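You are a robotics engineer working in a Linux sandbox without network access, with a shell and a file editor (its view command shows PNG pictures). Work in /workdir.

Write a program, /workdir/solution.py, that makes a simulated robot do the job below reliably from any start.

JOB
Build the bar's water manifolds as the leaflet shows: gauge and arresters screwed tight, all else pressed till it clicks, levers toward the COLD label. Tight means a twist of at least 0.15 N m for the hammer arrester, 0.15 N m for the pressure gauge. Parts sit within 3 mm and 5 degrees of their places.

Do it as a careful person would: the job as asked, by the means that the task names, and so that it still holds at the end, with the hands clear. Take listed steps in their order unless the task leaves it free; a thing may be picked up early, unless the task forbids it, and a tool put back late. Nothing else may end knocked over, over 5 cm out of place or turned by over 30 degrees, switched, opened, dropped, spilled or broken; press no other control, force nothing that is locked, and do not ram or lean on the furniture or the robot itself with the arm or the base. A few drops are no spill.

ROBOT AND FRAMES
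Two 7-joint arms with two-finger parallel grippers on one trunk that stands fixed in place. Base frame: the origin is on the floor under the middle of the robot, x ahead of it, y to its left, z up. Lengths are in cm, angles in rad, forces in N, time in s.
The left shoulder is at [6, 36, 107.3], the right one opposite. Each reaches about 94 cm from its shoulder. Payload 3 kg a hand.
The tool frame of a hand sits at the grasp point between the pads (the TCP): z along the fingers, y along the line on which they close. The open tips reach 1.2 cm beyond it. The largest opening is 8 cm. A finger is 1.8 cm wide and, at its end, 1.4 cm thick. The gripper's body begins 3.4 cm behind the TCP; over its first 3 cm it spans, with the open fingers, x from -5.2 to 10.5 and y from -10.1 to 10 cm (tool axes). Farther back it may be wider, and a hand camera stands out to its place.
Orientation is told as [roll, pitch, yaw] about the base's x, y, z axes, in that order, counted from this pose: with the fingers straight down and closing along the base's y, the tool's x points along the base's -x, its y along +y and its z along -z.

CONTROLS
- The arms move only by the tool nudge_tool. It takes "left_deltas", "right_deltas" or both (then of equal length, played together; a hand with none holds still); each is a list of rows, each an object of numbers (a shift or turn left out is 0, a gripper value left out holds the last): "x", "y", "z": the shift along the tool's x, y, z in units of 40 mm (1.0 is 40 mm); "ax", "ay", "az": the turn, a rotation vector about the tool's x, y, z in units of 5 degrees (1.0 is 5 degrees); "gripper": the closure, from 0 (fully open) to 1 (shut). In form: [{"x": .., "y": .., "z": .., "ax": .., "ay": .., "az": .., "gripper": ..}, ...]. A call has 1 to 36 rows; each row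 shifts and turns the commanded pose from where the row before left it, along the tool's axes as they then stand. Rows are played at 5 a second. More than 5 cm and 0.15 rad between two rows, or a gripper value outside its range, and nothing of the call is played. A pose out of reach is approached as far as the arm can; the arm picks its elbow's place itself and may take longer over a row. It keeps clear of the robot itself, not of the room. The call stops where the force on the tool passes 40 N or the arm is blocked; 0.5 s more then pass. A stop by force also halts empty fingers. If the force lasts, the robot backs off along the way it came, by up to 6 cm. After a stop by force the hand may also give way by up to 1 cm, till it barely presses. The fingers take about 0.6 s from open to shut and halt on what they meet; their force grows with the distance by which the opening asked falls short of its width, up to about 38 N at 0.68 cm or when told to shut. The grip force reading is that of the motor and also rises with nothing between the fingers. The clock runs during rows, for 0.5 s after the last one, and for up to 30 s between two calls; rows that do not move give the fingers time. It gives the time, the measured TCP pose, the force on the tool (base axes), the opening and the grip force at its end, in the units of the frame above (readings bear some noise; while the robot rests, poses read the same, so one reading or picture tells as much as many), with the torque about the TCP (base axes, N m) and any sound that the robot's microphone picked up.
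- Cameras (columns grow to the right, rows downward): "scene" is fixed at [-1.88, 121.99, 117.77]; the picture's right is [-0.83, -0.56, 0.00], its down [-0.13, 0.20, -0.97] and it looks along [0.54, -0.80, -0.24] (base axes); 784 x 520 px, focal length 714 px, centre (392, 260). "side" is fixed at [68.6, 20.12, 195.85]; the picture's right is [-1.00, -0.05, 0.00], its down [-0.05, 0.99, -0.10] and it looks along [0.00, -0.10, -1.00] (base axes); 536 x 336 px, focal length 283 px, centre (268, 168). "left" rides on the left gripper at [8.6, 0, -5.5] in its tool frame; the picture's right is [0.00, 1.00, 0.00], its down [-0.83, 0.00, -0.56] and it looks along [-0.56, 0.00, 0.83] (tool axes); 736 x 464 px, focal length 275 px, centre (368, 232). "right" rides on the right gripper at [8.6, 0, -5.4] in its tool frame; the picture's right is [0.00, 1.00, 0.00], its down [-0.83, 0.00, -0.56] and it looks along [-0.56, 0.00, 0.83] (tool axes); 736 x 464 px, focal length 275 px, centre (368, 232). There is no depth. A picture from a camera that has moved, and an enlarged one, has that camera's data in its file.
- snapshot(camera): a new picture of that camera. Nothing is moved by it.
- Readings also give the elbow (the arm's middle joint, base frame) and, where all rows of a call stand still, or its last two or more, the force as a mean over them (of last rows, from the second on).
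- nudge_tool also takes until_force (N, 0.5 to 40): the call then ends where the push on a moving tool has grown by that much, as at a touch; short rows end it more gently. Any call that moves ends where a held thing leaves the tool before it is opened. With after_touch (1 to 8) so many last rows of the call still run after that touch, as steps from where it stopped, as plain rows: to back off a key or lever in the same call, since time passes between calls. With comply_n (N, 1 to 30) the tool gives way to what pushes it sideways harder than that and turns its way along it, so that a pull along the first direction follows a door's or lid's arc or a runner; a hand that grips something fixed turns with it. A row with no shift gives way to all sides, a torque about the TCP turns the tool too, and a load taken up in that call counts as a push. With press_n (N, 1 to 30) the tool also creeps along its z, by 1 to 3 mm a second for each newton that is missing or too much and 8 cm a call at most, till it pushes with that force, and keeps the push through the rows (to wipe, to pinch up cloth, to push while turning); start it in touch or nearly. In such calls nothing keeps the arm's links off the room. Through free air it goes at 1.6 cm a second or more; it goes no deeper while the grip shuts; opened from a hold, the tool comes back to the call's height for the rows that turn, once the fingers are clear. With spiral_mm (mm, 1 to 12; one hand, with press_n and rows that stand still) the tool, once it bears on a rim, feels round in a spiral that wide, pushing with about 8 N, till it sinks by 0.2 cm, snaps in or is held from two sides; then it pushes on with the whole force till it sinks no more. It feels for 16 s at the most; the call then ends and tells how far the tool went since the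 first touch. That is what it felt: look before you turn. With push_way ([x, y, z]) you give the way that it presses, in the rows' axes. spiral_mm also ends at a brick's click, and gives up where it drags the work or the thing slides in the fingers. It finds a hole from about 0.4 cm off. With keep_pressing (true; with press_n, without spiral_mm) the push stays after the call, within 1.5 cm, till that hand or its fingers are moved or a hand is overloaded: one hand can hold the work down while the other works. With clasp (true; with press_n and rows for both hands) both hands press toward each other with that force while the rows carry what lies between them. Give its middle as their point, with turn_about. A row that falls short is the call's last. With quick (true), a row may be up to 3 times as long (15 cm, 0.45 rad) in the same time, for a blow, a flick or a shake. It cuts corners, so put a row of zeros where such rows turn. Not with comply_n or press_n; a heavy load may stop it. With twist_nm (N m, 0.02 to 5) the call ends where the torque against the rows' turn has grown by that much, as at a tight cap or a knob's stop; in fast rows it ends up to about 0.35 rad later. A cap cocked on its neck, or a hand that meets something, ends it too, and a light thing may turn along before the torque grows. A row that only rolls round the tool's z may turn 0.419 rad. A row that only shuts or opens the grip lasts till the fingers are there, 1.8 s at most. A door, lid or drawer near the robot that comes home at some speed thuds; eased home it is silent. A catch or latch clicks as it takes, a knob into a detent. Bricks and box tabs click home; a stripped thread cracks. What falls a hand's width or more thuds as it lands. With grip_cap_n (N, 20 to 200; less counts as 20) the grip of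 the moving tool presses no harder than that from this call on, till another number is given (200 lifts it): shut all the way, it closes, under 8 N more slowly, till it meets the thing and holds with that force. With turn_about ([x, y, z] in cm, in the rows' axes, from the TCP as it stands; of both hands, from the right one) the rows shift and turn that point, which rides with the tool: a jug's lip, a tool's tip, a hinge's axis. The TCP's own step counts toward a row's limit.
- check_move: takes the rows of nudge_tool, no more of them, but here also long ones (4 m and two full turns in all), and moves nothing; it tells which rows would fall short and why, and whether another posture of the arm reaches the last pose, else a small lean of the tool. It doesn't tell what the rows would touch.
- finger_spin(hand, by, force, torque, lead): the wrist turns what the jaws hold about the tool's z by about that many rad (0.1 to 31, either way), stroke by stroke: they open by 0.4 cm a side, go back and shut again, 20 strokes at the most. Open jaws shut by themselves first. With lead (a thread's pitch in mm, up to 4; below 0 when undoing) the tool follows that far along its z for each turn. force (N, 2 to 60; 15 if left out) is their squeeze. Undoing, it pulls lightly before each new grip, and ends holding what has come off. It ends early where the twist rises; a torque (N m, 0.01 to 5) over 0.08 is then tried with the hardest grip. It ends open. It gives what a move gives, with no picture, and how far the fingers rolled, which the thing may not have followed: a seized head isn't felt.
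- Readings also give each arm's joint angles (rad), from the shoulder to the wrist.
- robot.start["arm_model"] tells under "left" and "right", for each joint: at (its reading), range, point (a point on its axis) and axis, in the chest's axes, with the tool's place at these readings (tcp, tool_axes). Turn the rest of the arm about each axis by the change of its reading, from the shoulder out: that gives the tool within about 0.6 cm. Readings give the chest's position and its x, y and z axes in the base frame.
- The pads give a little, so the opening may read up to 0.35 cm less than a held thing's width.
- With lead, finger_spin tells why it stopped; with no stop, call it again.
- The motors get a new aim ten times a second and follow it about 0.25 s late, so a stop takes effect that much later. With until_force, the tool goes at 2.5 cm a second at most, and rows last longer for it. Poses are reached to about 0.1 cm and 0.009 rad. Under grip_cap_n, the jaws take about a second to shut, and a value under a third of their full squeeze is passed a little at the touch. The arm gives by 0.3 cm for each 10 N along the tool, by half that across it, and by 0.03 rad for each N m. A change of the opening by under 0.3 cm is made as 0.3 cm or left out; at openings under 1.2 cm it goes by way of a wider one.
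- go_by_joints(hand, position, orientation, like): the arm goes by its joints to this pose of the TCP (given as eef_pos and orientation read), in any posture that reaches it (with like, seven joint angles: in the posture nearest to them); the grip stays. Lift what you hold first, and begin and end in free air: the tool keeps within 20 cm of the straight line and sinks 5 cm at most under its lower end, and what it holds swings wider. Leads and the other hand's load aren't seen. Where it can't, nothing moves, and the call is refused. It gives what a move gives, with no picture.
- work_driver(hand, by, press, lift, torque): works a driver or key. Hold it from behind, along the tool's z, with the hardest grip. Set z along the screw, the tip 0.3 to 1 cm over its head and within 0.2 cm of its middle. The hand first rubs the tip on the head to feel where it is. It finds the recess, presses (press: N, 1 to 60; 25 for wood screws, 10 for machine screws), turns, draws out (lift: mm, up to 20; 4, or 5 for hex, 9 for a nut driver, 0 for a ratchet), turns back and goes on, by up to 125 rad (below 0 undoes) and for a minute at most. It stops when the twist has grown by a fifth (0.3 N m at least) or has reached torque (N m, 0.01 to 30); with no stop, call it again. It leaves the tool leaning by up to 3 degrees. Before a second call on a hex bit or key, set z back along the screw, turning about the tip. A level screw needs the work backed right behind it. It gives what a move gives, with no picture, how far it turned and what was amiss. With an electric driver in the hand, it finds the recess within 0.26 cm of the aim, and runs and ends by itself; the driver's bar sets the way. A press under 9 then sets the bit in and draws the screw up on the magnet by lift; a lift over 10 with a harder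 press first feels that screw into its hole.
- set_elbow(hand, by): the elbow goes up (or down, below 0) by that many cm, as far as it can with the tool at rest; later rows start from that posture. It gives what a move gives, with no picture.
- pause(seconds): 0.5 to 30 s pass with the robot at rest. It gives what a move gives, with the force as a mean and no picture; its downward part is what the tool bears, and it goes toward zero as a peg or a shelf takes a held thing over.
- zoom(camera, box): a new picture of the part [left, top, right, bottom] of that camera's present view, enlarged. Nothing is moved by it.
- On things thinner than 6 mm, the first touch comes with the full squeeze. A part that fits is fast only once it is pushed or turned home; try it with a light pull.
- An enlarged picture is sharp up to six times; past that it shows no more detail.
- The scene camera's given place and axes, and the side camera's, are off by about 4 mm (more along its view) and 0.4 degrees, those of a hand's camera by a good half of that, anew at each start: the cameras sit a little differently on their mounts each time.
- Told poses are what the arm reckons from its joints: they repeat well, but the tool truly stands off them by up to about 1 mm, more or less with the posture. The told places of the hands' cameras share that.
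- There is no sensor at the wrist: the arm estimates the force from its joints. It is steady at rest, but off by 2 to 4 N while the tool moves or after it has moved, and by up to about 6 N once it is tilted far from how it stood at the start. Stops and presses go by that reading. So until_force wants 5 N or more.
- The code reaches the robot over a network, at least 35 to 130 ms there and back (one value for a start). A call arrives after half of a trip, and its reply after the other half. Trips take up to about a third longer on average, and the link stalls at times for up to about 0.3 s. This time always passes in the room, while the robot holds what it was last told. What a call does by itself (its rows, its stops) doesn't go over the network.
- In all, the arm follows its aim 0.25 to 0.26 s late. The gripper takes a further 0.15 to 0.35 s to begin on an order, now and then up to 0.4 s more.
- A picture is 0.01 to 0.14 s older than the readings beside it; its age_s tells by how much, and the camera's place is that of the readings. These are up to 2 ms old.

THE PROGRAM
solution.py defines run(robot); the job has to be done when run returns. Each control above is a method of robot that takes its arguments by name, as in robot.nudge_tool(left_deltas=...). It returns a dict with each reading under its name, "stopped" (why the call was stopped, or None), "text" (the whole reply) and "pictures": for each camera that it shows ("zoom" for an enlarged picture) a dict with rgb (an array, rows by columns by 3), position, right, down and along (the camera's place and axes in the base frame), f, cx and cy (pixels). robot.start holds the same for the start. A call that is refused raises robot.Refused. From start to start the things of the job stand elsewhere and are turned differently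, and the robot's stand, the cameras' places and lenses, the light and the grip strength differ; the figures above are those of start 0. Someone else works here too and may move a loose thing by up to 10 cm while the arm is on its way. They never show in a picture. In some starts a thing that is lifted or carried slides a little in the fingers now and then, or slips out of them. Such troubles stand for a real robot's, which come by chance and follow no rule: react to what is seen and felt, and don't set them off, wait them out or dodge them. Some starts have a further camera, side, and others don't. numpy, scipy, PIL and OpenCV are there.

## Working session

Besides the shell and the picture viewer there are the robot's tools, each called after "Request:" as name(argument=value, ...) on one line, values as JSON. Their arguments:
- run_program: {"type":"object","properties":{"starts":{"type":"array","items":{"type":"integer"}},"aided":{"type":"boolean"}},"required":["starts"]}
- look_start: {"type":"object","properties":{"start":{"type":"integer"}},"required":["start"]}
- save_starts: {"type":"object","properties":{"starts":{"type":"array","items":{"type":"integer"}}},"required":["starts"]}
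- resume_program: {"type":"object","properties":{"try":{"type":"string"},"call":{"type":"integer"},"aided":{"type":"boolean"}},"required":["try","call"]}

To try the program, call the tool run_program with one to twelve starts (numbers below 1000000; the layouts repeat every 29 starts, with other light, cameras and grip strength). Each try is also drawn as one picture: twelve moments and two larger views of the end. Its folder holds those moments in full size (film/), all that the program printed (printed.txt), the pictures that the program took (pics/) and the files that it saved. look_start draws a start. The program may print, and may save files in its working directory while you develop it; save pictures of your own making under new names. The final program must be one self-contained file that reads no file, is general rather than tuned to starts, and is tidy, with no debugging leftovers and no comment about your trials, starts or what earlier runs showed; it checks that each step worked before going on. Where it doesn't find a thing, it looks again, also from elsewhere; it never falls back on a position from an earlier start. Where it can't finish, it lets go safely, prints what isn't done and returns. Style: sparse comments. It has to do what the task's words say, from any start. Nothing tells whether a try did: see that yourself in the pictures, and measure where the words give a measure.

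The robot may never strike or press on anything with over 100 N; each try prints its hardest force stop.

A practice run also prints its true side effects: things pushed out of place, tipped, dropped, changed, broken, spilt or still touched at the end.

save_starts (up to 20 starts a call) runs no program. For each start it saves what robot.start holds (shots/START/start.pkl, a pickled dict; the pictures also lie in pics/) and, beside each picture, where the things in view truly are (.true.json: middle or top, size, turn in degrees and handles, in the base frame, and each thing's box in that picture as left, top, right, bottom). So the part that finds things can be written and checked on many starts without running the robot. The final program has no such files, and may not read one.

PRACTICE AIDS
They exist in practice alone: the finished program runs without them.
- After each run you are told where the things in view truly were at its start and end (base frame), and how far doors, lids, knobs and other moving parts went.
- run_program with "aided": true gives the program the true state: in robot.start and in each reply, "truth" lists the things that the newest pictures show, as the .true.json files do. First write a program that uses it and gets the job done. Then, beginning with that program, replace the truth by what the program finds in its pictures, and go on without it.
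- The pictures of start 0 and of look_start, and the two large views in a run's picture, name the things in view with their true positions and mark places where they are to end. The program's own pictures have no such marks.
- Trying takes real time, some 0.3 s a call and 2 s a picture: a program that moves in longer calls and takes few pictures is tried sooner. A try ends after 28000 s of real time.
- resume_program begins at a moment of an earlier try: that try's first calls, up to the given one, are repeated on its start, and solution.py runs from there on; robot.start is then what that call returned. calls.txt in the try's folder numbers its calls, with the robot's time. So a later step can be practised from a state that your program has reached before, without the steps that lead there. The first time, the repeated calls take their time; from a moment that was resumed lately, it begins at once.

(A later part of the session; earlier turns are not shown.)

View /tmp/side0.png

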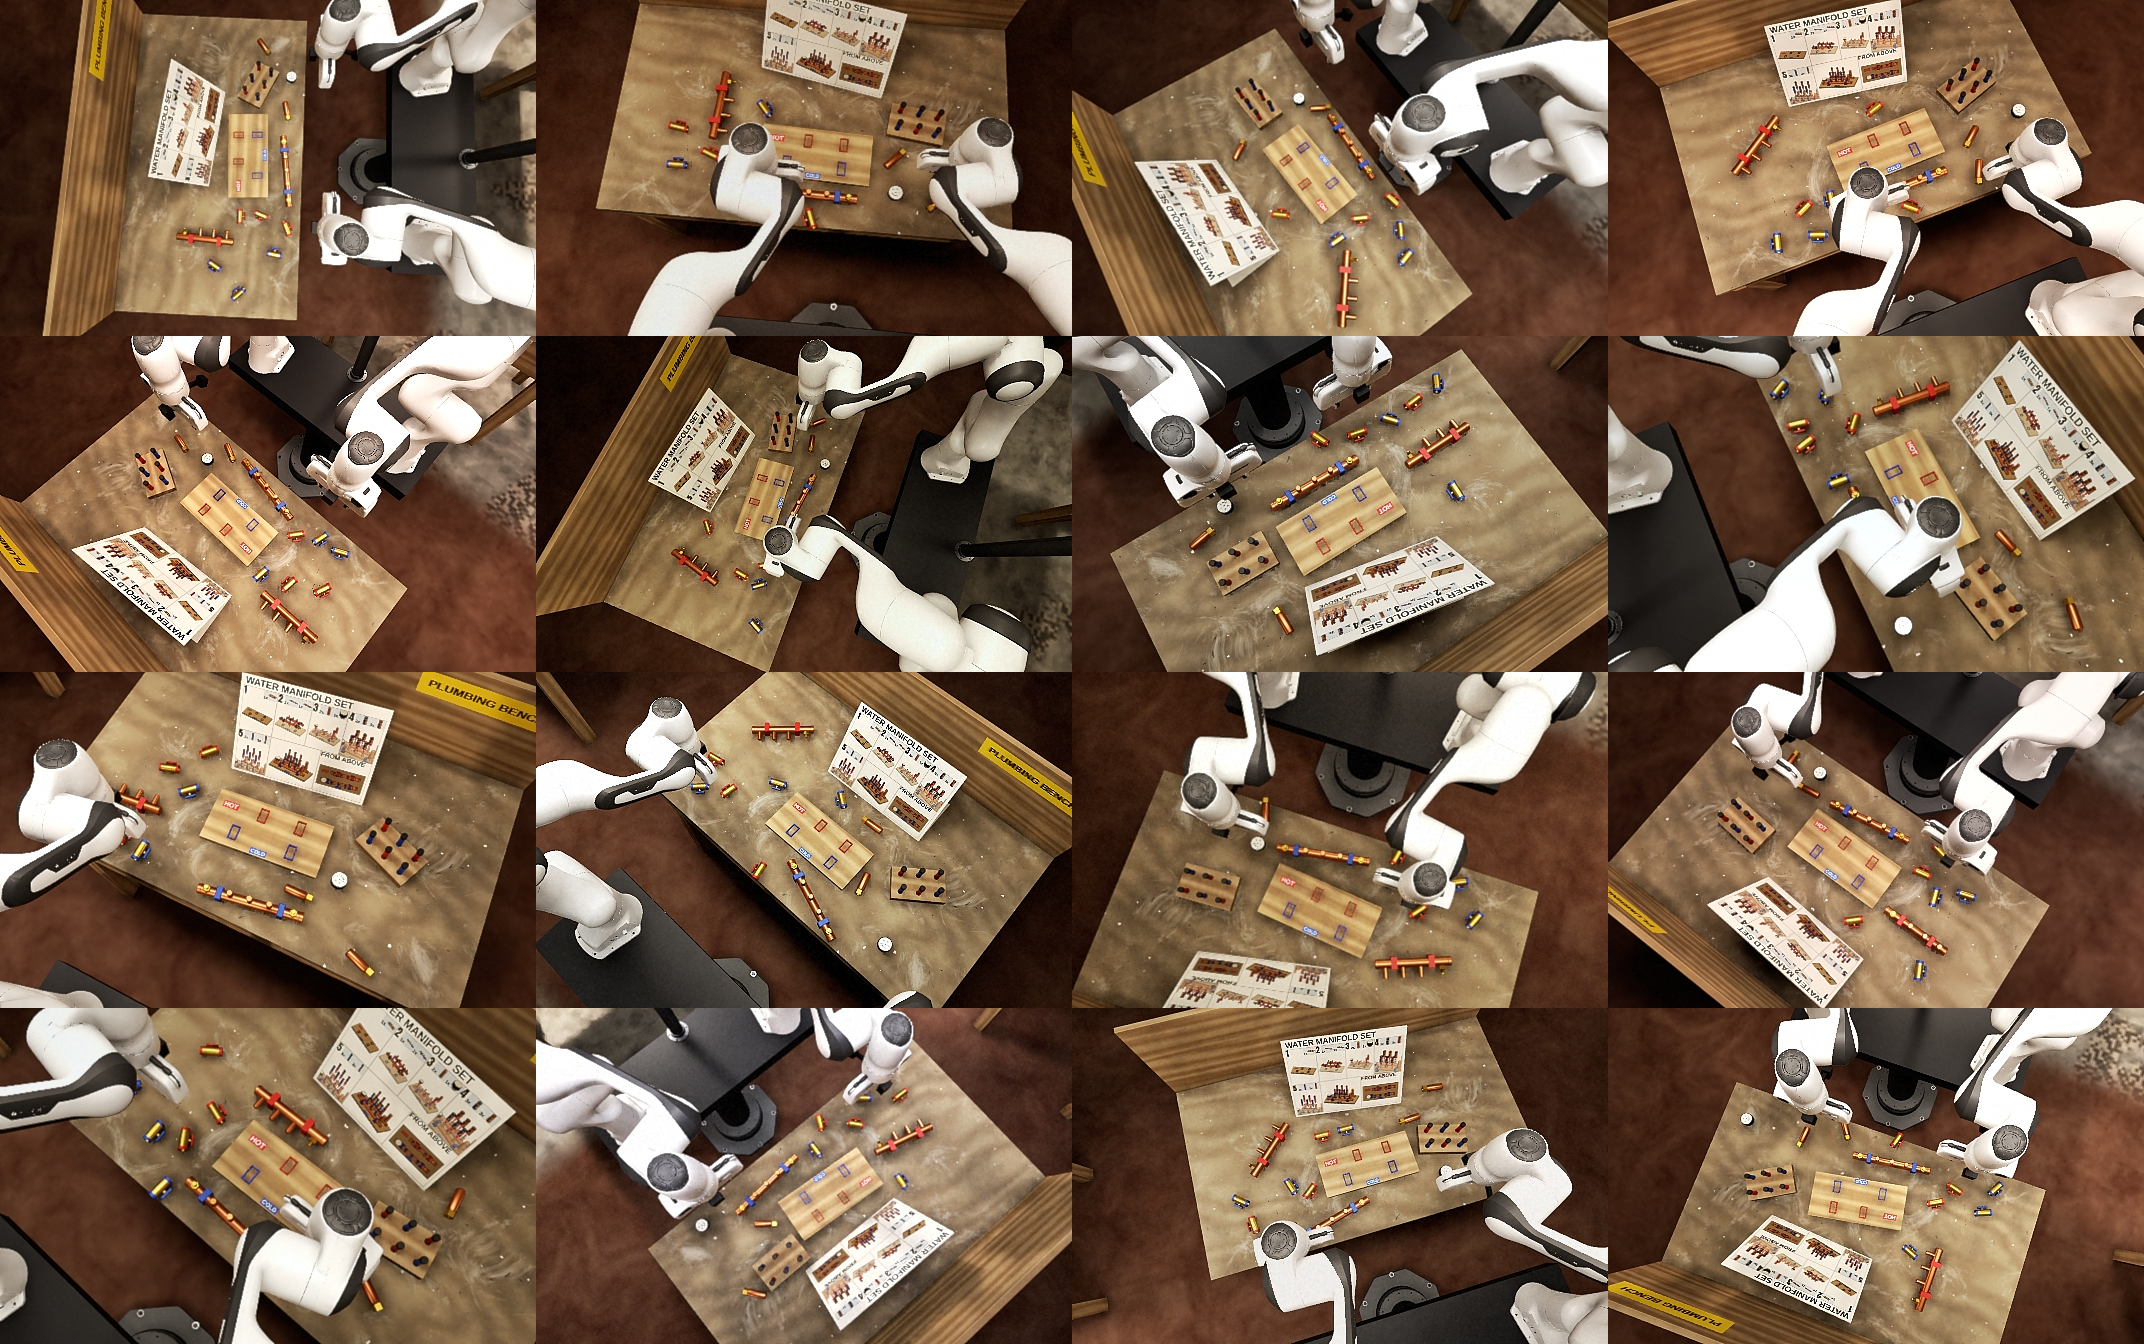

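View /tmp/side1.png

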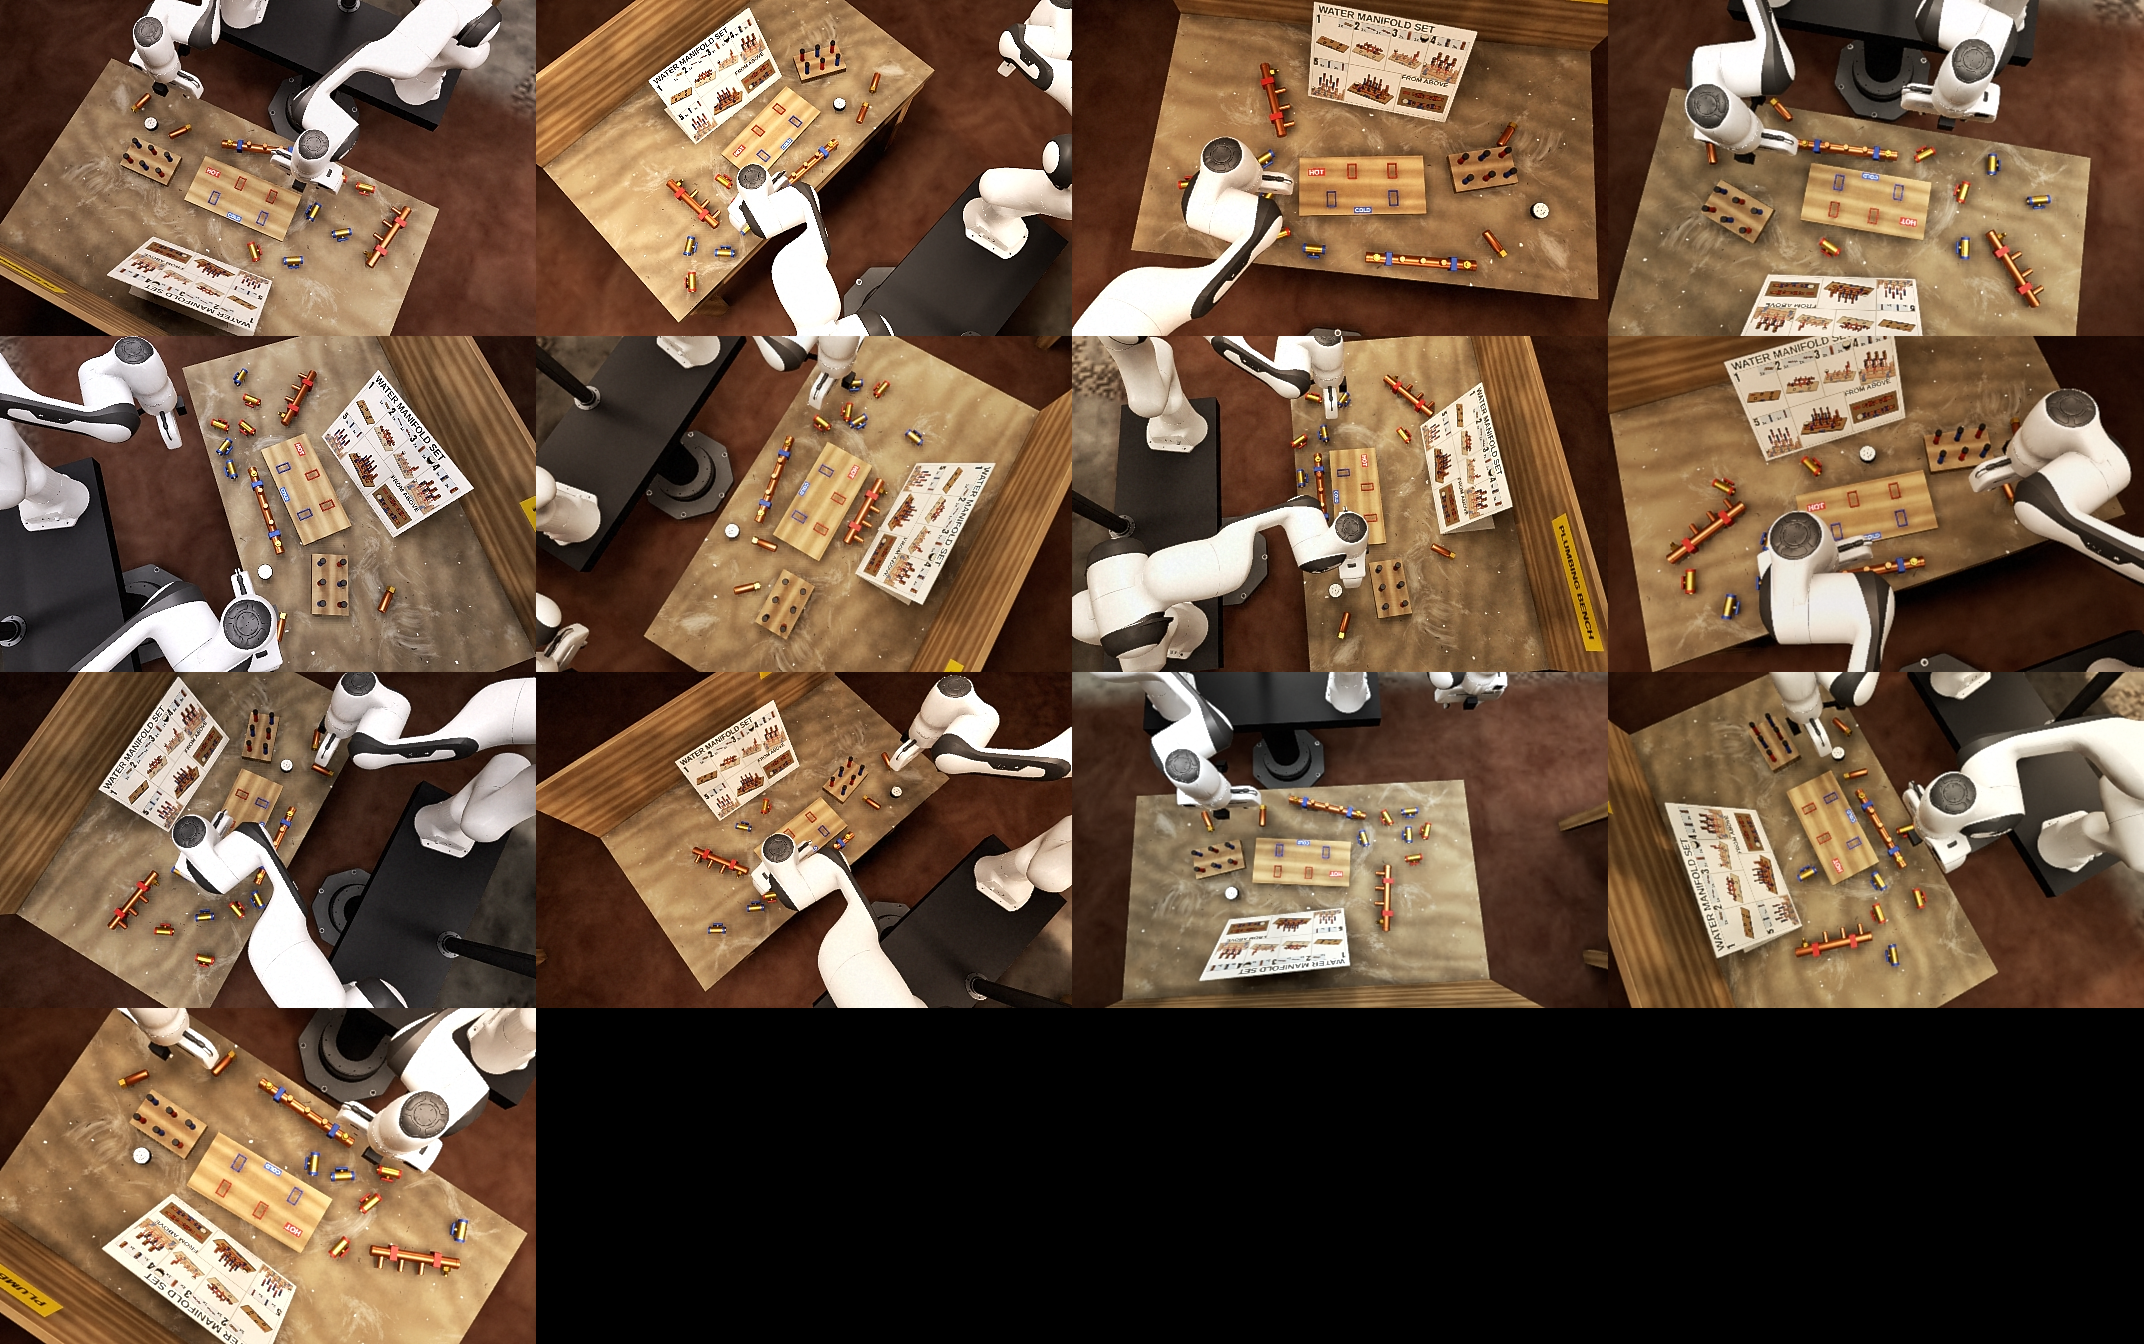

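```bash
cd /workdir; ls -R runs/003_start0; cat runs/003_start0/calls.txt; python3 - <<'E'
from PIL import Image
import glob
fs=sorted(glob.glob('runs/003_start0/pics/*zoom*.png'))
print(fs)
ims=[Image.open(f) for f in fs]
W=Image.new('RGB',(784*2,520*2))
for k,i in enumerate(ims[1:5]): W.paste(i,((k%2)*784,(k//2)*520))
W.save('/tmp/a.png')
W=Image.new('RGB',(784*2,520*2))
for k,i in enumerate(ims[5:9]): W.paste(i,((k%2)*784,(k//2)*520))
W.save('/tmp/b.png')
E
```

```text
runs/003_start0:
calls.txt
film
film.png
pics
printed.txt
solution.py

runs/003_start0/film:
00_0s.png
01_0s.png
02_0s.png
03_0s.png
04_0s.png
05_0s.png
06_1s.png
07_1s.png
08_1s.png
09_1s.png
10_1s.png
11_1s.png

runs/003_start0/pics:
000_left.json
000_left.png
000_right.json
000_right.png
000_scene.json
000_scene.png
000_side.json
000_side.png
001_zoom.json
001_zoom.png
002_zoom.json
002_zoom.png
003_zoom.json
003_zoom.png
004_zoom.json
004_zoom.png
005_zoom.json
005_zoom.png
006_zoom.json
006_zoom.png
007_zoom.json
007_zoom.png
008_zoom.json
008_zoom.png
009_zoom.json
009_zoom.png
1 0.1 s zoom
2 0.2 s zoom
3 0.2 s zoom
4 0.3 s zoom
5 0.4 s zoom
6 0.5 s zoom
7 0.6 s zoom
8 0.7 s zoom
9 0.8 s zoom
['runs/003_start0/pics/001_zoom.png', 'runs/003_start0/pics/002_zoom.png', 'runs/003_start0/pics/003_zoom.png', 'runs/003_start0/pics/004_zoom.png', 'runs/003_start0/pics/005_zoom.png', 'runs/003_start0/pics/006_zoom.png', 'runs/003_start0/pics/007_zoom.png', 'runs/003_start0/pics/008_zoom.png', 'runs/003_start0/pics/009_zoom.png']
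```

View /tmp/a.png

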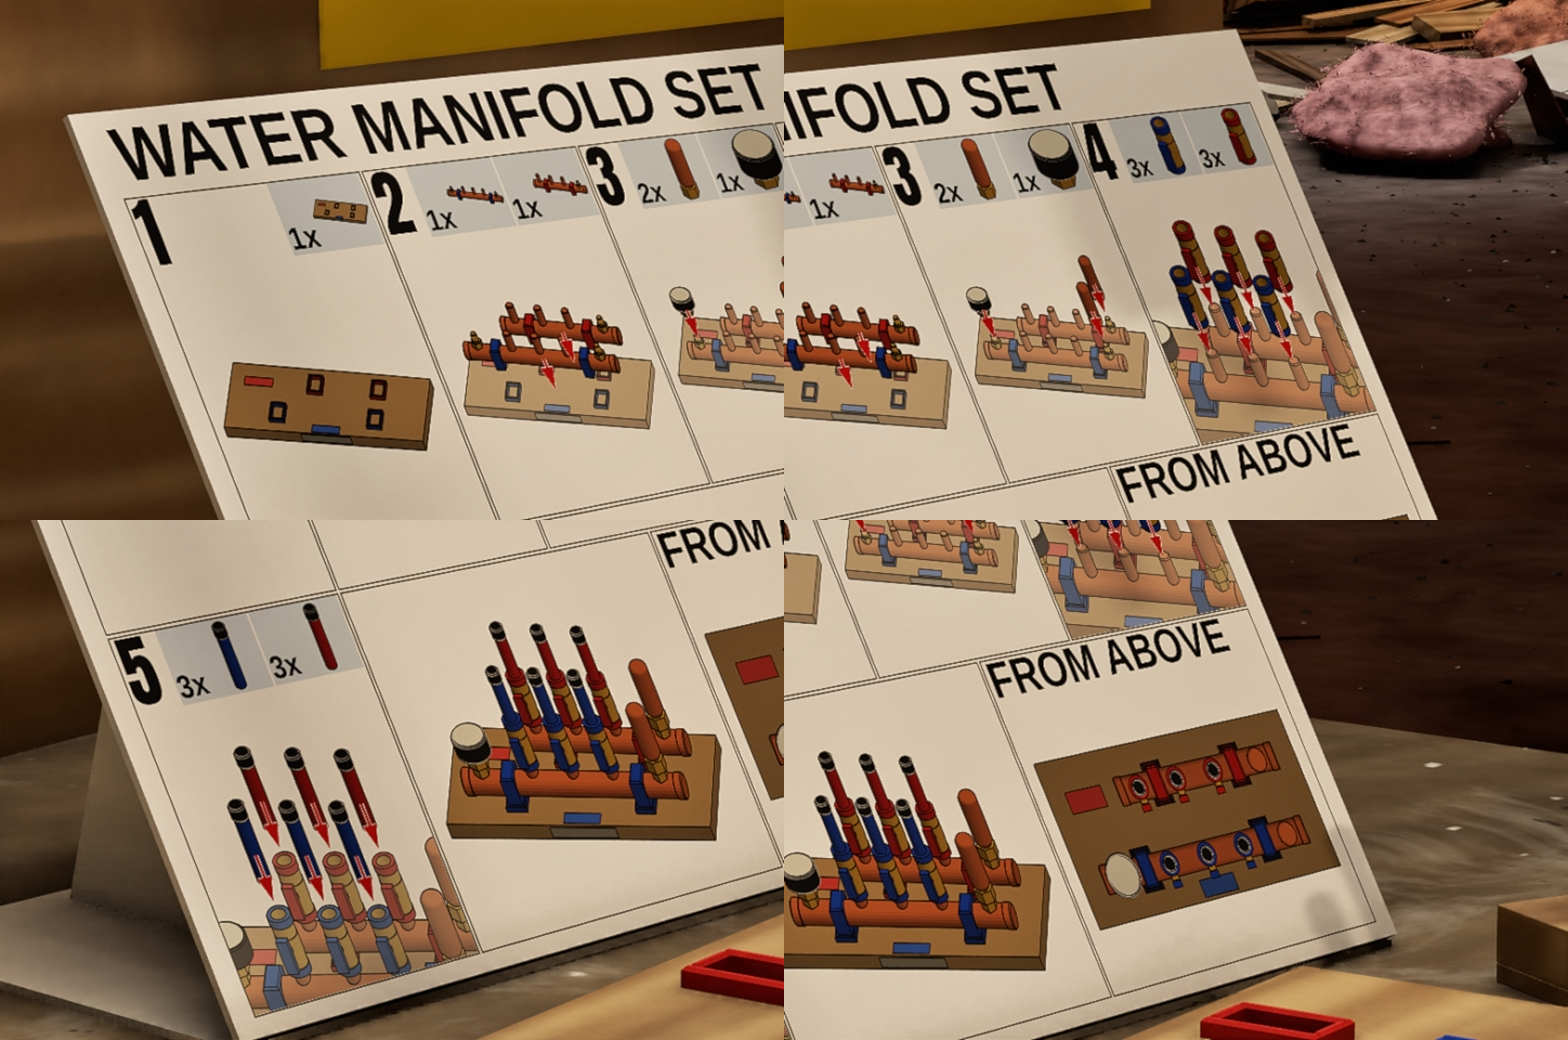

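View /tmp/b.png

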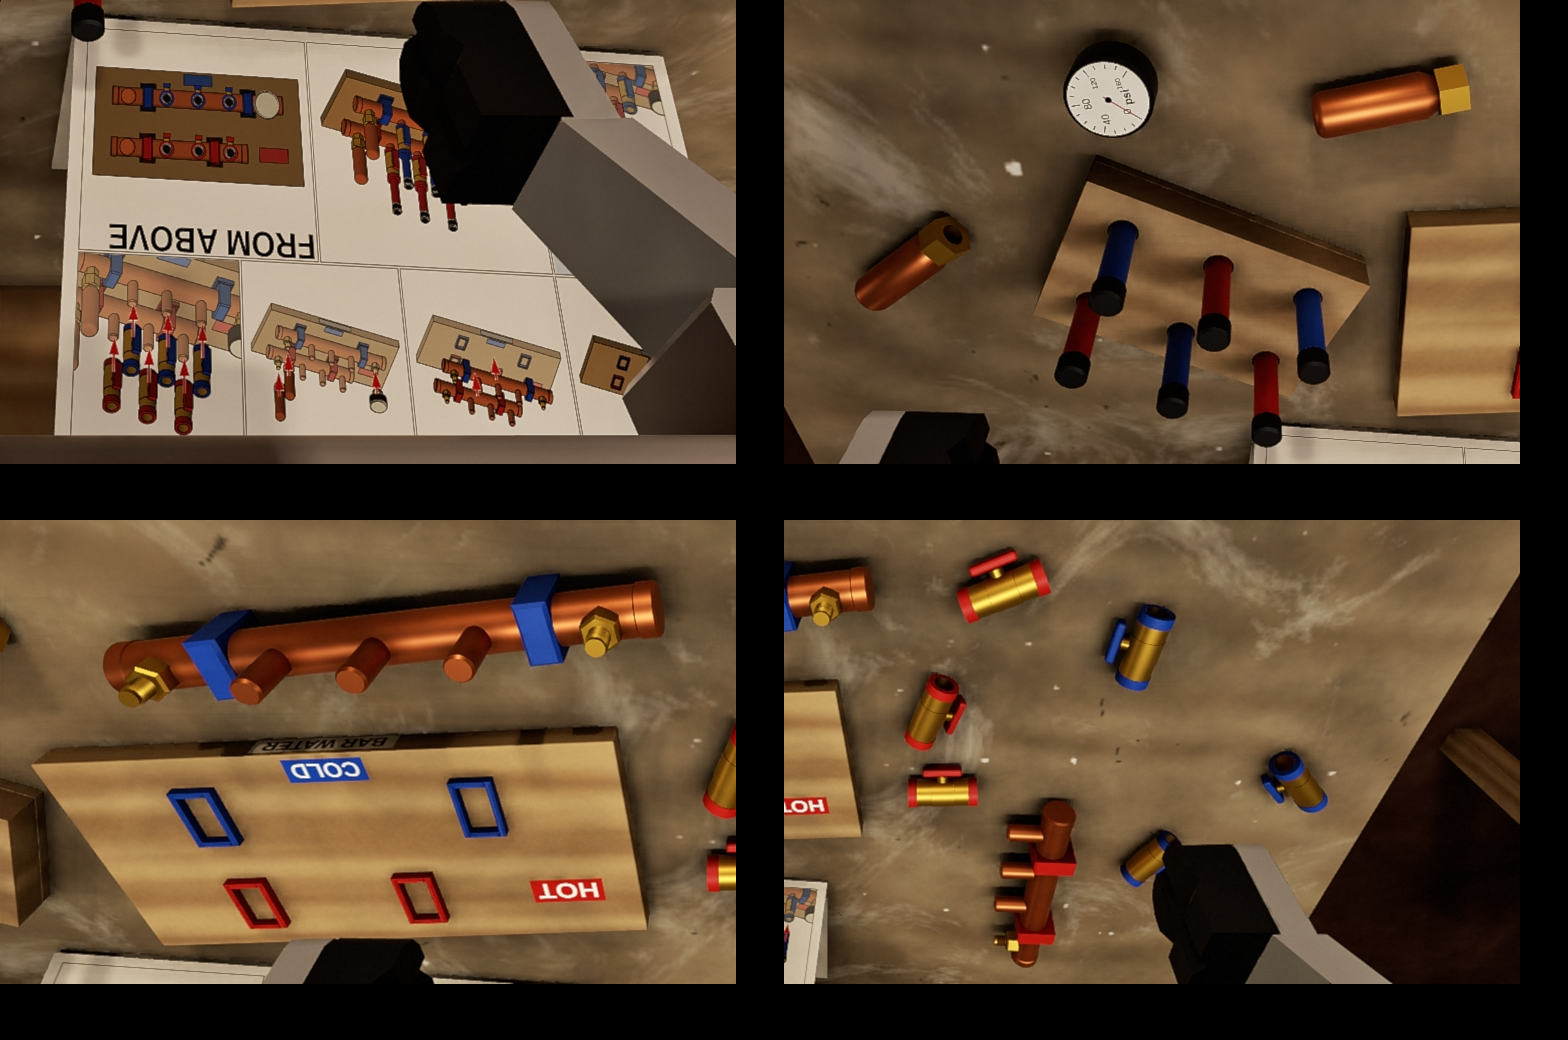

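```bash
cd /workdir; python3 - <<'E'
import pickle,json,glob
import numpy as np
for i in range(29):
    s=pickle.load(open(f'shots/{i}/start.pkl','rb'))
    T={}
    for f in glob.glob(f'shots/{i}/pics/*.true.json'):
        for t in json.load(open(f))['things']:
            T[(t['name'],tuple(t['centre']))]=t
    print(i,'L',s['left_eef_pos'],s['left_orientation'],'R',s['right_eef_pos'],s['right_orientation'],'chest',s['chest position'],list(s['pictures']), [ (round(p['f']),p['rgb'].shape[:2]) for c,p in s['pictures'].items() if c=='left'])
    out=[]
    for k in sorted(T):
        t=T[k]
        if t['name']=='pipe stub': continue
        out.append(f"{t['name'][0]}{t['name'].split()[1][:2]} {t['centre'][0]:.0f},{t['centre'][1]:.0f},{t['centre'][2]:.1f} y{t['yaw']:.0f}"+('' if t['tilt']==90 else f" t{t['tilt']}"))
    st=[t for t in T.values() if t['name']=='pipe stub']
    print('    ',' | '.join(out),'| st',len(st),np.mean([t['centre'] for t in st],0).round(0),st[0]['yaw'])
E
```

```text
0 L [50.85, 28.31, 106.93] [0.0, 0.0, 0.0] R [52.95, -24.19, 106.01] [0.0, 0.0, 0.0] chest [-0.0, -0.01, 107.29] ['scene', 'right', 'left', 'side'] [(275, (464, 736))]
     cma 62,9,77.3 y97 t0 | cva 65,43,75.1 y-98 | cva 80,60,75.1 y-48 | cva 90,50,75.1 y59 | har 63,-17,75.3 y-77 | hma 94,38,75.8 y-3 | hva 60,33,75.1 y-156 | hva 72,29,75.1 y70 | hva 80,29,75.1 y-178 | mbo 78,3,75.3 y-87 t0 | st 6 [ 75. -28.  79.] -115.0
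1 L [51.03, 24.82, 107.18] [0.0, 0.0, 0.0] R [58.35, -22.94, 102.07] [0.0, -0.002, 0.0] chest [-0.0, -0.02, 107.29] ['scene', 'right', 'left', 'side'] [(275, (464, 736))]
     cma 55,14,77.3 y-91 t0 | cva 55,36,75.1 y-19 | cva 62,57,75.1 y0 | cva 83,30,75.1 y-50 | har 69,-13,75.3 y135 | hma 82,44,75.8 y-3 | hva 47,13,75.1 y110 | hva 66,46,75.1 y-22 | hva 74,58,75.1 y-9 | mbo 68,13,75.3 y-92 t0 | st 6 [ 81. -19.  79.] -98.0
2 L [50.52, 14.54, 108.44] [-0.002, -0.002, 0.002] R [46.76, -26.76, 108.14] [0.0, 0.0, -0.001] chest [-0.01, -0.01, 107.29] ['scene', 'right', 'left', 'side'] [(275, (464, 736))]
     cma 49,-5,77.3 y-92 t0 | cva 53,30,75.1 y-32 | cva 57,38,75.1 y-76 | cva 73,20,75.1 y-90 | har 50,-26,75.3 y-29 | hma 78,35,75.8 y-129 | hva 48,20,75.1 y-168 | hva 62,19,75.1 y62 | hva 84,1,75.1 y-130 | mbo 68,-6,75.3 y-85 t0 | st 6 [ 70. -40.  79.] -85.0
3 L [47.85, 7.83, 103.81] [0.0, 0.0, -0.002] R [45.95, -34.13, 98.08] [0.0, 0.0, 0.0] chest [-0.0, 0.01, 107.3] ['scene', 'right', 'left', 'side'] [(275, (464, 736))]
     cma 56,-6,77.3 y-89 t0 | cva 51,25,75.1 y160 | cva 54,38,75.1 y78 | cva 60,18,75.1 y81 | har 64,-34,75.3 y-49 | hma 86,34,75.8 y-54 | hva 50,-7,75.1 y-41 | hva 61,26,75.1 y27 | hva 86,-7,75.1 y20 | mbo 70,-6,75.3 y-88 t0 | st 6 [ 82. -40.  79.] -70.0
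4 L [47.47, 29.78, 104.84] [0.0, 0.0, 0.0] R [59.39, -18.93, 107.51] [0.0, 0.002, -0.002] chest [-0.01, -0.01, 107.28] ['scene', 'right', 'left', 'side'] [(275, (464, 736))]
     cma 52,8,77.3 y-100 t0 | cva 52,44,75.1 y26 | cva 52,36,75.1 y75 | cva 77,28,75.1 y83 | har 50,-14,75.3 y-115 | hma 82,44,75.8 y92 | hva 58,28,75.1 y50 | hva 66,48,75.1 y67 | hva 73,37,75.1 y-97 | mbo 70,4,75.3 y-90 t0 | st 6 [ 76. -29.  79.] -116.0
5 L [54.8, 26.38, 98.87] [0.0, 0.002, 0.002] R [63.87, -21.51, 104.21] [-0.002, 0.0, 0.0] chest [0.02, 0.01, 107.31] ['scene', 'right', 'left', 'side'] [(275, (464, 736))]
     cma 58,7,77.3 y-96 t0 | cva 51,28,75.1 y64 | cva 56,60,75.1 y-114 | cva 62,45,75.1 y-53 | har 64,-34,75.3 y-136 | hma 90,47,75.8 y-14 | hva 62,37,75.1 y121 | hva 70,44,75.1 y82 | hva 92,30,75.1 y-137 | mbo 74,10,75.3 y-85 t0 | st 6 [ 78. -22.  79.] -77.0
6 L [50.91, 11.05, 98.92] [0.0, 0.0, -0.002] R [55.51, -26.91, 100.36] [0.0, -0.002, 0.0] chest [0.0, 0.02, 107.3] ['scene', 'right', 'left', 'side'] [(275, (464, 736))]
     cma 60,-7,77.3 y89 t0 | cva 52,45,75.1 y59 | cva 54,25,75.1 y129 | cva 84,28,75.1 y-93 | har 89,-35,75.3 y1 | hma 68,32,75.8 y-88 | hva 48,2,75.1 y-68 | hva 53,13,75.1 y-13 | hva 53,34,75.1 y7 | mbo 73,-6,75.3 y-91 t0 | st 6 [ 69. -37.  79.] -91.0
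7 L [57.59, 22.95, 108.73] [0.0, 0.0, 0.0] R [60.54, -21.76, 99.35] [0.0, 0.0, 0.0] chest [-0.0, 0.01, 107.3] ['scene', 'right', 'left', 'side'] [(275, (464, 736))]
     cma 55,-9,77.3 y86 t0 | cva 50,43,75.1 y-59 | cva 54,10,75.1 y85 | cva 62,37,75.1 y143 | har 86,-26,75.3 y103 | hma 84,24,75.8 y175 | hva 50,24,75.1 y-74 | hva 50,30,75.1 y-102 | hva 64,24,75.1 y138 | mbo 72,-4,75.3 y-90 t0 | st 6 [ 74. -36.  79.] -80.0
8 L [48.62, 42.48, 103.25] [0.0, 0.0, 0.0] R [42.63, -56.49, 101.52] [0.0, 0.0, 0.0] chest [0.01, -0.01, 107.3] ['scene', 'right', 'left', 'side'] [(275, (464, 736))]
     cma 52,10,77.3 y-81 t0 | cva 52,45,75.1 y-90 | cva 56,68,75.1 y64 | cva 75,42,75.1 y-136 | har 60,-1,75.3 y90 | hma 66,58,75.8 y95 | hva 54,52,75.1 y-62 | hva 80,52,75.1 y17 | hva 91,44,75.1 y48 | mbo 73,15,75.3 y-86 t0 | st 6 [ 82. -20.  79.] -115.0
9 L [51.88, 39.01, 108.22] [-0.002, 0.002, 0.0] R [41.54, -58.22, 102.0] [0.002, 0.0, -0.002] chest [0.0, 0.0, 107.31] ['scene', 'right', 'left', 'side'] [(275, (464, 736))]
     cma 52,-8,77.3 y69 t0 | cva 56,50,75.1 y-135 | cva 76,30,75.1 y-156 | cva 87,9,75.1 y142 | har 87,-6,75.3 y-86 | hma 93,44,75.8 y-47 | hva 48,13,75.1 y102 | hva 62,42,75.1 y81 | hva 68,55,75.1 y-171 | mbo 70,5,75.3 y-90 t0 | st 6 [ 80. -31.  79.] -53.0
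10 L [60.14, 26.97, 101.41] [0.0, 0.002, -0.002] R [58.6, -21.72, 108.0] [0.0, 0.0, 0.0] chest [0.01, -0.02, 107.3] ['scene', 'right', 'left', 'side'] [(275, (464, 736))]
     cma 56,0,77.3 y-81 t0 | cva 51,44,75.1 y26 | cva 56,24,75.1 y-139 | cva 60,52,75.1 y-115 | har 48,-22,75.3 y19 | hma 80,38,75.8 y111 | hva 47,38,75.1 y91 | hva 48,24,75.1 y78 | hva 63,35,75.1 y51 | mbo 73,5,75.3 y85 t0 | st 6 [ 77. -31.  79.] -87.0
11 L [57.23, 33.09, 103.59] [0.0, 0.0, 0.0] R [66.23, -22.27, 102.28] [0.0, 0.0, 0.0] chest [-0.0, -0.01, 107.31] ['scene', 'right', 'left', 'side'] [(275, (464, 736))]
     cma 57,4,77.3 y-81 t0 | cva 59,46,75.1 y19 | cva 65,38,75.1 y108 | cva 87,46,75.1 y116 | har 60,-20,75.3 y96 | hma 78,38,77.3 y-90 t0 | hva 51,30,75.1 y168 | hva 60,29,75.1 y-169 | hva 87,20,75.1 y43 | mbo 72,5,75.3 y90 t0 | st 6 [ 83. -30.  79.] -96.0
12 L [60.36, 27.01, 107.0] [0.0, 0.0, 0.0] R [58.83, -18.66, 98.02] [0.0, 0.0, 0.0] chest [0.01, -0.01, 107.3] ['scene', 'right', 'left', 'side'] [(275, (464, 736))]
     cma 53,2,77.3 y-92 t0 | cva 48,21,75.1 y-91 | cva 58,33,75.1 y-86 | cva 62,48,75.1 y-131 | har 61,-34,75.3 y64 | hma 83,9,75.8 y-90 | hva 61,26,75.1 y-55 | hva 72,25,75.1 y-18 | hva 85,39,75.1 y36 | mbo 69,-2,75.3 y-89 t0 | st 6 [ 76. -32.  79.] -83.0
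13 L [56.19, 30.79, 102.36] [0.0, 0.0, 0.0] R [52.2, -23.02, 108.85] [-0.002, 0.002, 0.0] chest [-0.0, -0.01, 107.28] ['scene', 'right', 'left', 'side'] [(275, (464, 736))]
     cma 55,-12,77.3 y-86 t0 | cva 52,38,75.1 y139 | cva 56,10,75.1 y-94 | cva 86,28,75.1 y82 | har 66,-21,75.3 y-128 | hma 74,39,75.8 y-105 | hva 50,19,75.1 y62 | hva 58,29,75.1 y129 | hva 62,50,75.1 y-2 | mbo 73,4,75.3 y-95 t0 | st 6 [ 80. -25.  79.] -91.0
14 L [46.87, 34.43, 101.14] [0.001, 0.002, 0.004] R [50.66, -14.88, 106.32] [0.0, 0.0, 0.0] chest [-0.02, -0.0, 107.28] ['scene', 'right', 'left', 'side'] [(275, (464, 736))]
     cma 53,23,77.3 y104 t0 | cva 69,54,75.1 y140 | cva 70,34,75.1 y-73 | cva 85,9,75.1 y179 | har 93,-30,75.3 y-97 | hma 86,39,75.8 y134 | hva 60,52,75.1 y96 | hva 65,28,75.1 y-141 | hva 85,18,75.1 y178 | mbo 70,5,75.3 y-90 t0 | st 6 [ 71. -25.  79.] -105.0
15 L [52.55, 30.74, 105.39] [0.0, 0.0, 0.0] R [53.37, -14.65, 107.92] [0.0, 0.002, -0.002] chest [0.0, -0.01, 107.3] ['scene', 'right', 'left', 'side'] [(275, (464, 736))]
     cma 56,10,77.3 y-82 t0 | cva 52,52,75.1 y61 | cva 61,49,75.1 y-158 | cva 85,28,75.1 y158 | har 49,-11,75.3 y-147 | hma 92,36,75.8 y-1 | hva 46,9,75.1 y75 | hva 57,36,75.1 y-14 | hva 65,31,75.1 y29 | mbo 74,3,75.3 y-80 t0 | st 6 [ 78. -31.  79.] -60.0
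16 L [63.68, 15.85, 102.47] [0.0, 0.002, -0.002] R [57.34, -29.17, 107.61] [0.0, 0.0, 0.0] chest [-0.0, -0.0, 107.3] ['scene', 'right', 'left', 'side'] [(275, (464, 736))]
     cma 53,-2,77.3 y-72 t0 | cva 65,22,75.1 y-93 | cva 68,34,75.1 y36 | cva 83,23,75.1 y29 | har 56,-50,75.3 y166 | hma 62,47,75.8 y-11 | hva 50,24,75.1 y-171 | hva 50,35,75.1 y12 | hva 85,11,75.1 y135 | mbo 71,-1,75.3 y93 t0 | st 6 [ 74. -35.  79.] -88.0
17 L [57.18, 17.76, 98.05] [0.0, 0.0, -0.002] R [32.73, -68.37, 106.21] [0.0, 0.0, 0.0] chest [0.0, 0.02, 107.31] ['scene', 'right', 'left', 'side'] [(275, (464, 736))]
     cma 62,-5,77.3 y-93 t0 | cva 61,34,75.1 y-48 | cva 62,23,75.1 y0 | cva 70,41,75.1 y-145 | har 62,-36,75.3 y112 | hma 81,30,75.8 y3 | hva 62,49,75.1 y51 | hva 69,20,75.1 y102 | hva 80,18,75.1 y-82 | mbo 81,-7,75.3 y-86 t0 | st 6 [ 88. -40.  79.] -118.0
18 L [62.05, 23.52, 98.3] [0.0, 0.0, 0.0] R [44.05, -74.46, 102.33] [0.0, 0.0, 0.0] chest [-0.01, 0.01, 107.29] ['scene', 'right', 'left', 'side'] [(275, (464, 736))]
     cma 50,-21,77.3 y-89 t0 | cva 50,9,75.1 y-180 | cva 64,24,75.1 y63 | cva 74,26,75.1 y-140 | har 89,-44,75.3 y62 | hma 94,25,75.8 y21 | hva 53,32,75.1 y-84 | hva 54,19,75.1 y25 | hva 66,47,75.1 y11 | mbo 70,-3,75.3 y-83 t0 | st 6 [ 78. -37.  79.] -75.0
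19 L [49.43, 20.82, 105.32] [0.0, 0.0, -0.002] R [63.57, -19.79, 103.83] [0.0, 0.0, 0.0] chest [0.01, -0.0, 107.29] ['scene', 'right', 'left', 'side'] [(275, (464, 736))]
     cma 56,-2,77.3 y93 t0 | cva 52,41,75.1 y95 | cva 61,56,75.1 y15 | cva 78,36,75.1 y-84 | har 63,-42,75.3 y24 | hma 80,51,75.8 y-140 | hva 52,20,75.1 y-142 | hva 62,33,75.1 y-100 | hva 85,-2,75.1 y-24 | mbo 69,6,75.3 y-90 t0 | st 6 [ 79. -30.  79.] -109.0
20 L [48.79, 35.82, 102.07] [0.0, 0.0, 0.0] R [55.33, -19.45, 106.2] [0.0, 0.0, 0.0] chest [0.01, 0.0, 107.29] ['scene', 'right', 'left', 'side'] [(275, (464, 736))]
     cma 68,12,77.3 y-90 t0 | cva 61,29,75.1 y180 | cva 61,38,75.1 y-53 | cva 74,64,75.1 y136 | har 61,-24,75.3 y-122 | hma 91,49,75.8 y-136 | hva 62,47,75.1 y48 | hva 70,42,75.1 y-148 | hva 75,52,75.1 y-133 | mbo 83,16,75.3 y-85 t0 | st 6 [ 79. -17.  79.] -111.0
21 L [59.25, 33.58, 102.48] [0.0, 0.0, 0.0] R [40.73, -59.61, 102.45] [0.0, 0.0, 0.002] chest [0.01, 0.01, 107.3] ['scene', 'right', 'left', 'side'] [(275, (464, 736))]
     cma 54,8,77.3 y101 t0 | cva 60,50,75.1 y-54 | cva 69,39,75.2 y-28 | cva 87,45,75.1 y79 | har 63,-12,75.3 y10 | hma 86,13,75.8 y91 | hva 58,32,75.1 y-99 | hva 63,40,75.2 y-160 | hva 69,54,75.1 y171 | mbo 72,10,75.3 y-89 t0 | st 6 [ 78. -24.  79.] -88.0
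22 L [58.96, 26.91, 102.5] [0.0, -0.002, -0.002] R [59.64, -22.23, 100.61] [0.0, 0.0, 0.0] chest [0.01, 0.0, 107.27] ['scene', 'right', 'left', 'side'] [(275, (464, 736))]
     cma 54,5,77.3 y-90 t0 | cva 47,12,75.1 y1 | cva 56,29,75.1 y-175 | cva 66,42,75.1 y-36 | har 93,-20,75.3 y147 | hma 91,42,75.8 y130 | hva 47,26,75.1 y-58 | hva 54,45,75.1 y66 | hva 87,26,75.1 y28 | mbo 66,3,75.3 y-91 t0 | st 6 [ 73. -30.  79.] -87.0
23 L [50.25, 21.23, 106.03] [0.0, 0.0, -0.001] R [55.89, -20.89, 106.57] [0.0, 0.0, 0.0] chest [-0.0, -0.01, 107.32] ['scene', 'right', 'left', 'side'] [(275, (464, 736))]
     cma 52,12,77.3 y-97 t0 | cva 54,48,75.1 y-115 | cva 58,38,75.1 y76 | cva 68,34,75.1 y59 | har 61,-32,75.3 y1 | hma 76,50,75.8 y112 | hva 64,57,75.1 y78 | hva 85,17,75.1 y-63 | hva 87,42,75.1 y-46 | mbo 67,7,75.3 y-96 t0 | st 6 [ 76. -23.  79.] -100.0
24 L [66.05, 13.03, 100.04] [0.0, 0.0, 0.0] R [51.29, -31.98, 101.27] [0.0, 0.0, 0.0] chest [-0.0, -0.0, 107.32] ['scene', 'right', 'left', 'side'] [(275, (464, 736))]
     cma 53,-0,77.3 y-86 t0 | cva 49,20,75.1 y57 | cva 62,33,75.1 y-56 | cva 77,24,75.1 y-87 | har 51,-34,75.3 y3 | hma 85,40,75.8 y-98 | hva 53,25,75.1 y-109 | hva 54,46,75.1 y107 | hva 72,44,75.1 y-65 | mbo 68,-2,75.3 y-85 t0 | st 6 [ 77. -34.  79.] -71.0
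25 L [55.12, 27.65, 99.47] [0.0, 0.0, -0.002] R [56.04, -24.48, 108.87] [0.0, 0.0, 0.0] chest [0.0, 0.0, 107.3] ['scene', 'right', 'left', 'side'] [(275, (464, 736))]
     cma 54,11,77.3 y-91 t0 | cva 57,43,75.1 y-36 | cva 60,59,75.1 y-40 | cva 85,27,75.1 y-53 | har 68,-39,75.3 y-20 | hma 79,44,75.8 y-152 | hva 48,18,75.1 y-15 | hva 56,36,75.1 y148 | hva 86,15,75.1 y-138 | mbo 66,12,75.3 y-90 t0 | st 6 [ 73. -19.  79.] -80.0
26 L [27.17, 72.25, 98.34] [0.0, 0.0, 0.002] R [61.5, -2.05, 106.63] [0.0, 0.0, 0.0] chest [-0.01, 0.0, 107.31] ['scene', 'right', 'left', 'side'] [(275, (464, 736))]
     cma 54,25,77.3 y74 t0 | cva 58,57,75.1 y3 | cva 66,55,75.1 y-93 | cva 67,38,75.1 y-76 | har 57,-21,75.3 y-156 | hma 90,44,75.8 y-6 | hva 60,48,75.1 y-64 | hva 65,62,75.1 y-108 | hva 76,57,75.1 y6 | mbo 75,15,75.3 y-96 t0 | st 6 [ 72. -16.  79.] -79.0
27 L [50.74, 16.68, 104.8] [0.0, 0.0, 0.0] R [62.9, -23.37, 100.61] [0.0, 0.0, 0.0] chest [-0.0, 0.02, 107.29] ['scene', 'right', 'left', 'side'] [(275, (464, 736))]
     cma 56,3,77.3 y92 t0 | cva 65,19,75.1 y5 | cva 72,40,75.1 y-18 | cva 84,5,75.1 y-89 | har 54,-18,75.3 y169 | hma 85,28,75.8 y-15 | hva 49,8,75.1 y80 | hva 55,29,75.1 y168 | hva 70,28,75.1 y-6 | mbo 70,-5,75.3 y-90 t0 | st 6 [ 75. -41.  79.] -85.0
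28 L [53.94, 18.32, 102.78] [0.0, 0.0, 0.0] R [59.43, -28.09, 102.73] [0.0, 0.002, -0.003] chest [-0.01, 0.0, 107.3] ['scene', 'right', 'left', 'side'] [(275, (464, 736))]
     cma 51,2,77.3 y-91 t0 | cva 55,54,75.1 y-69 | cva 59,19,75.1 y-143 | cva 62,10,75.1 y-63 | har 69,-43,75.3 y147 | hma 68,48,75.8 y115 | hva 52,30,75.1 y20 | hva 62,29,75.1 y-107 | hva 76,30,75.1 y79 | mbo 76,3,75.3 y-87 t0 | st 6 [ 74. -28.  79.] -90.0
```

```bash
mkdir -p /workdir/dev; cd /workdir; cat > dev/base0.py <<'E'
import numpy as np, time, os, sys
from scipy.spatial.transform import Rotation as Rot
R0=np.diag([-1.,1,-1])
def ori2R(o): return Rot.from_euler('xyz',o).as_matrix()@R0
def R2ori(R): return Rot.from_matrix(R@R0).as_euler('xyz')
def rv(v): return Rot.from_rotvec(v).as_matrix()
def E(r=0,p=0,y=0): return ori2R(np.radians([r,p,y]))
class B:
    def __init__(s,robot):
        s.r=robot; s.last=robot.start
    def pose(s,h): return np.array(s.last[h+'_eef_pos']),ori2R(s.last[h+'_orientation'])
    def call(s,name,**k):
        t=time.time(); r=getattr(s.r,name)(**k)
        if 'left_eef_pos' in r: s.last=r
        s.dt=time.time()-t
        return r
    def rows(s,h,p,R,step=3.5,ang=0.12,grip=None):
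        p0,Ra=s.pose(h); p=np.array(p,float)
        w=Rot.from_matrix(Ra.T@R).as_rotvec()
        n=int(max(1,np.ceil(np.linalg.norm(p-p0)/step),np.ceil(np.linalg.norm(w)/ang)))
        rows=[]
        for i in range(n):
            d=(Ra@rv(w*i/n)).T@(p-p0)/n/4; a=w/n/np.radians(5)
            row=dict(x=d[0],y=d[1],z=d[2],ax=a[0],ay=a[1],az=a[2])
            row={k:float(v) for k,v in row.items()}
            if grip is not None: row['gripper']=grip
            rows.append(row)
        return rows
    def go(s,h,p,R,step=3.5,ang=0.12,grip=None,**k):
        rows=s.rows(h,p,R,step,ang,grip)
        for i in range(0,len(rows),36):
            r=s.call('nudge_tool',**{h+'_deltas':rows[i:i+36]},**k)
            if r['stopped']: print('STOP',r['stopped']); break
        p1,R1=s.pose(h)
        print('go',h,np.round(p,2),'err',np.round(p1-p,2),np.round(Rot.from_matrix(R1@R.T).as_rotvec(),3),'F',r[h+'_force'],'w',r[h+'_width'],'dt %.1f'%s.dt,'t',r['clock'],list(r['pictures']))
        return r
E
cat > solution.py <<'E'
import sys,os
sys.path.insert(0,'/workdir/dev')
from base0 import *
def run(robot):
    print(os.getcwd())
    b=B(robot)
    r=b.go('left',[60,30,95],E())
    print(r['text']); print(list(r))
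    r=b.call('snapshot',camera='left'); print(b.dt,r['text'],list(r))
    r=b.call('zoom',camera='left',box=[250,150,500,310]); print(b.dt,r['text'],list(r))
    r=b.call('check_move',left_deltas=[dict(x=-10),dict(x=-2),dict(az=30)]); print(b.dt,r['text'],list(r),{k:v for k,v in r.items() if k!='text'})
    r=b.call('go_by_joints',hand='left',position=[60,20,95],orientation=[0,0,1.0]); print(b.dt,r['text'],list(r))
    r=b.call('pause',seconds=0.5); print(b.dt,r['text'],list(r))
    r=b.go('left',[60,20,95],E(0,0,-60))
    r=b.go('left',[60,20,95],E(0,0,-60))
    r=b.go('left',[60,20,95],E(0,0,-60))
E
```

```text
(no output)
```

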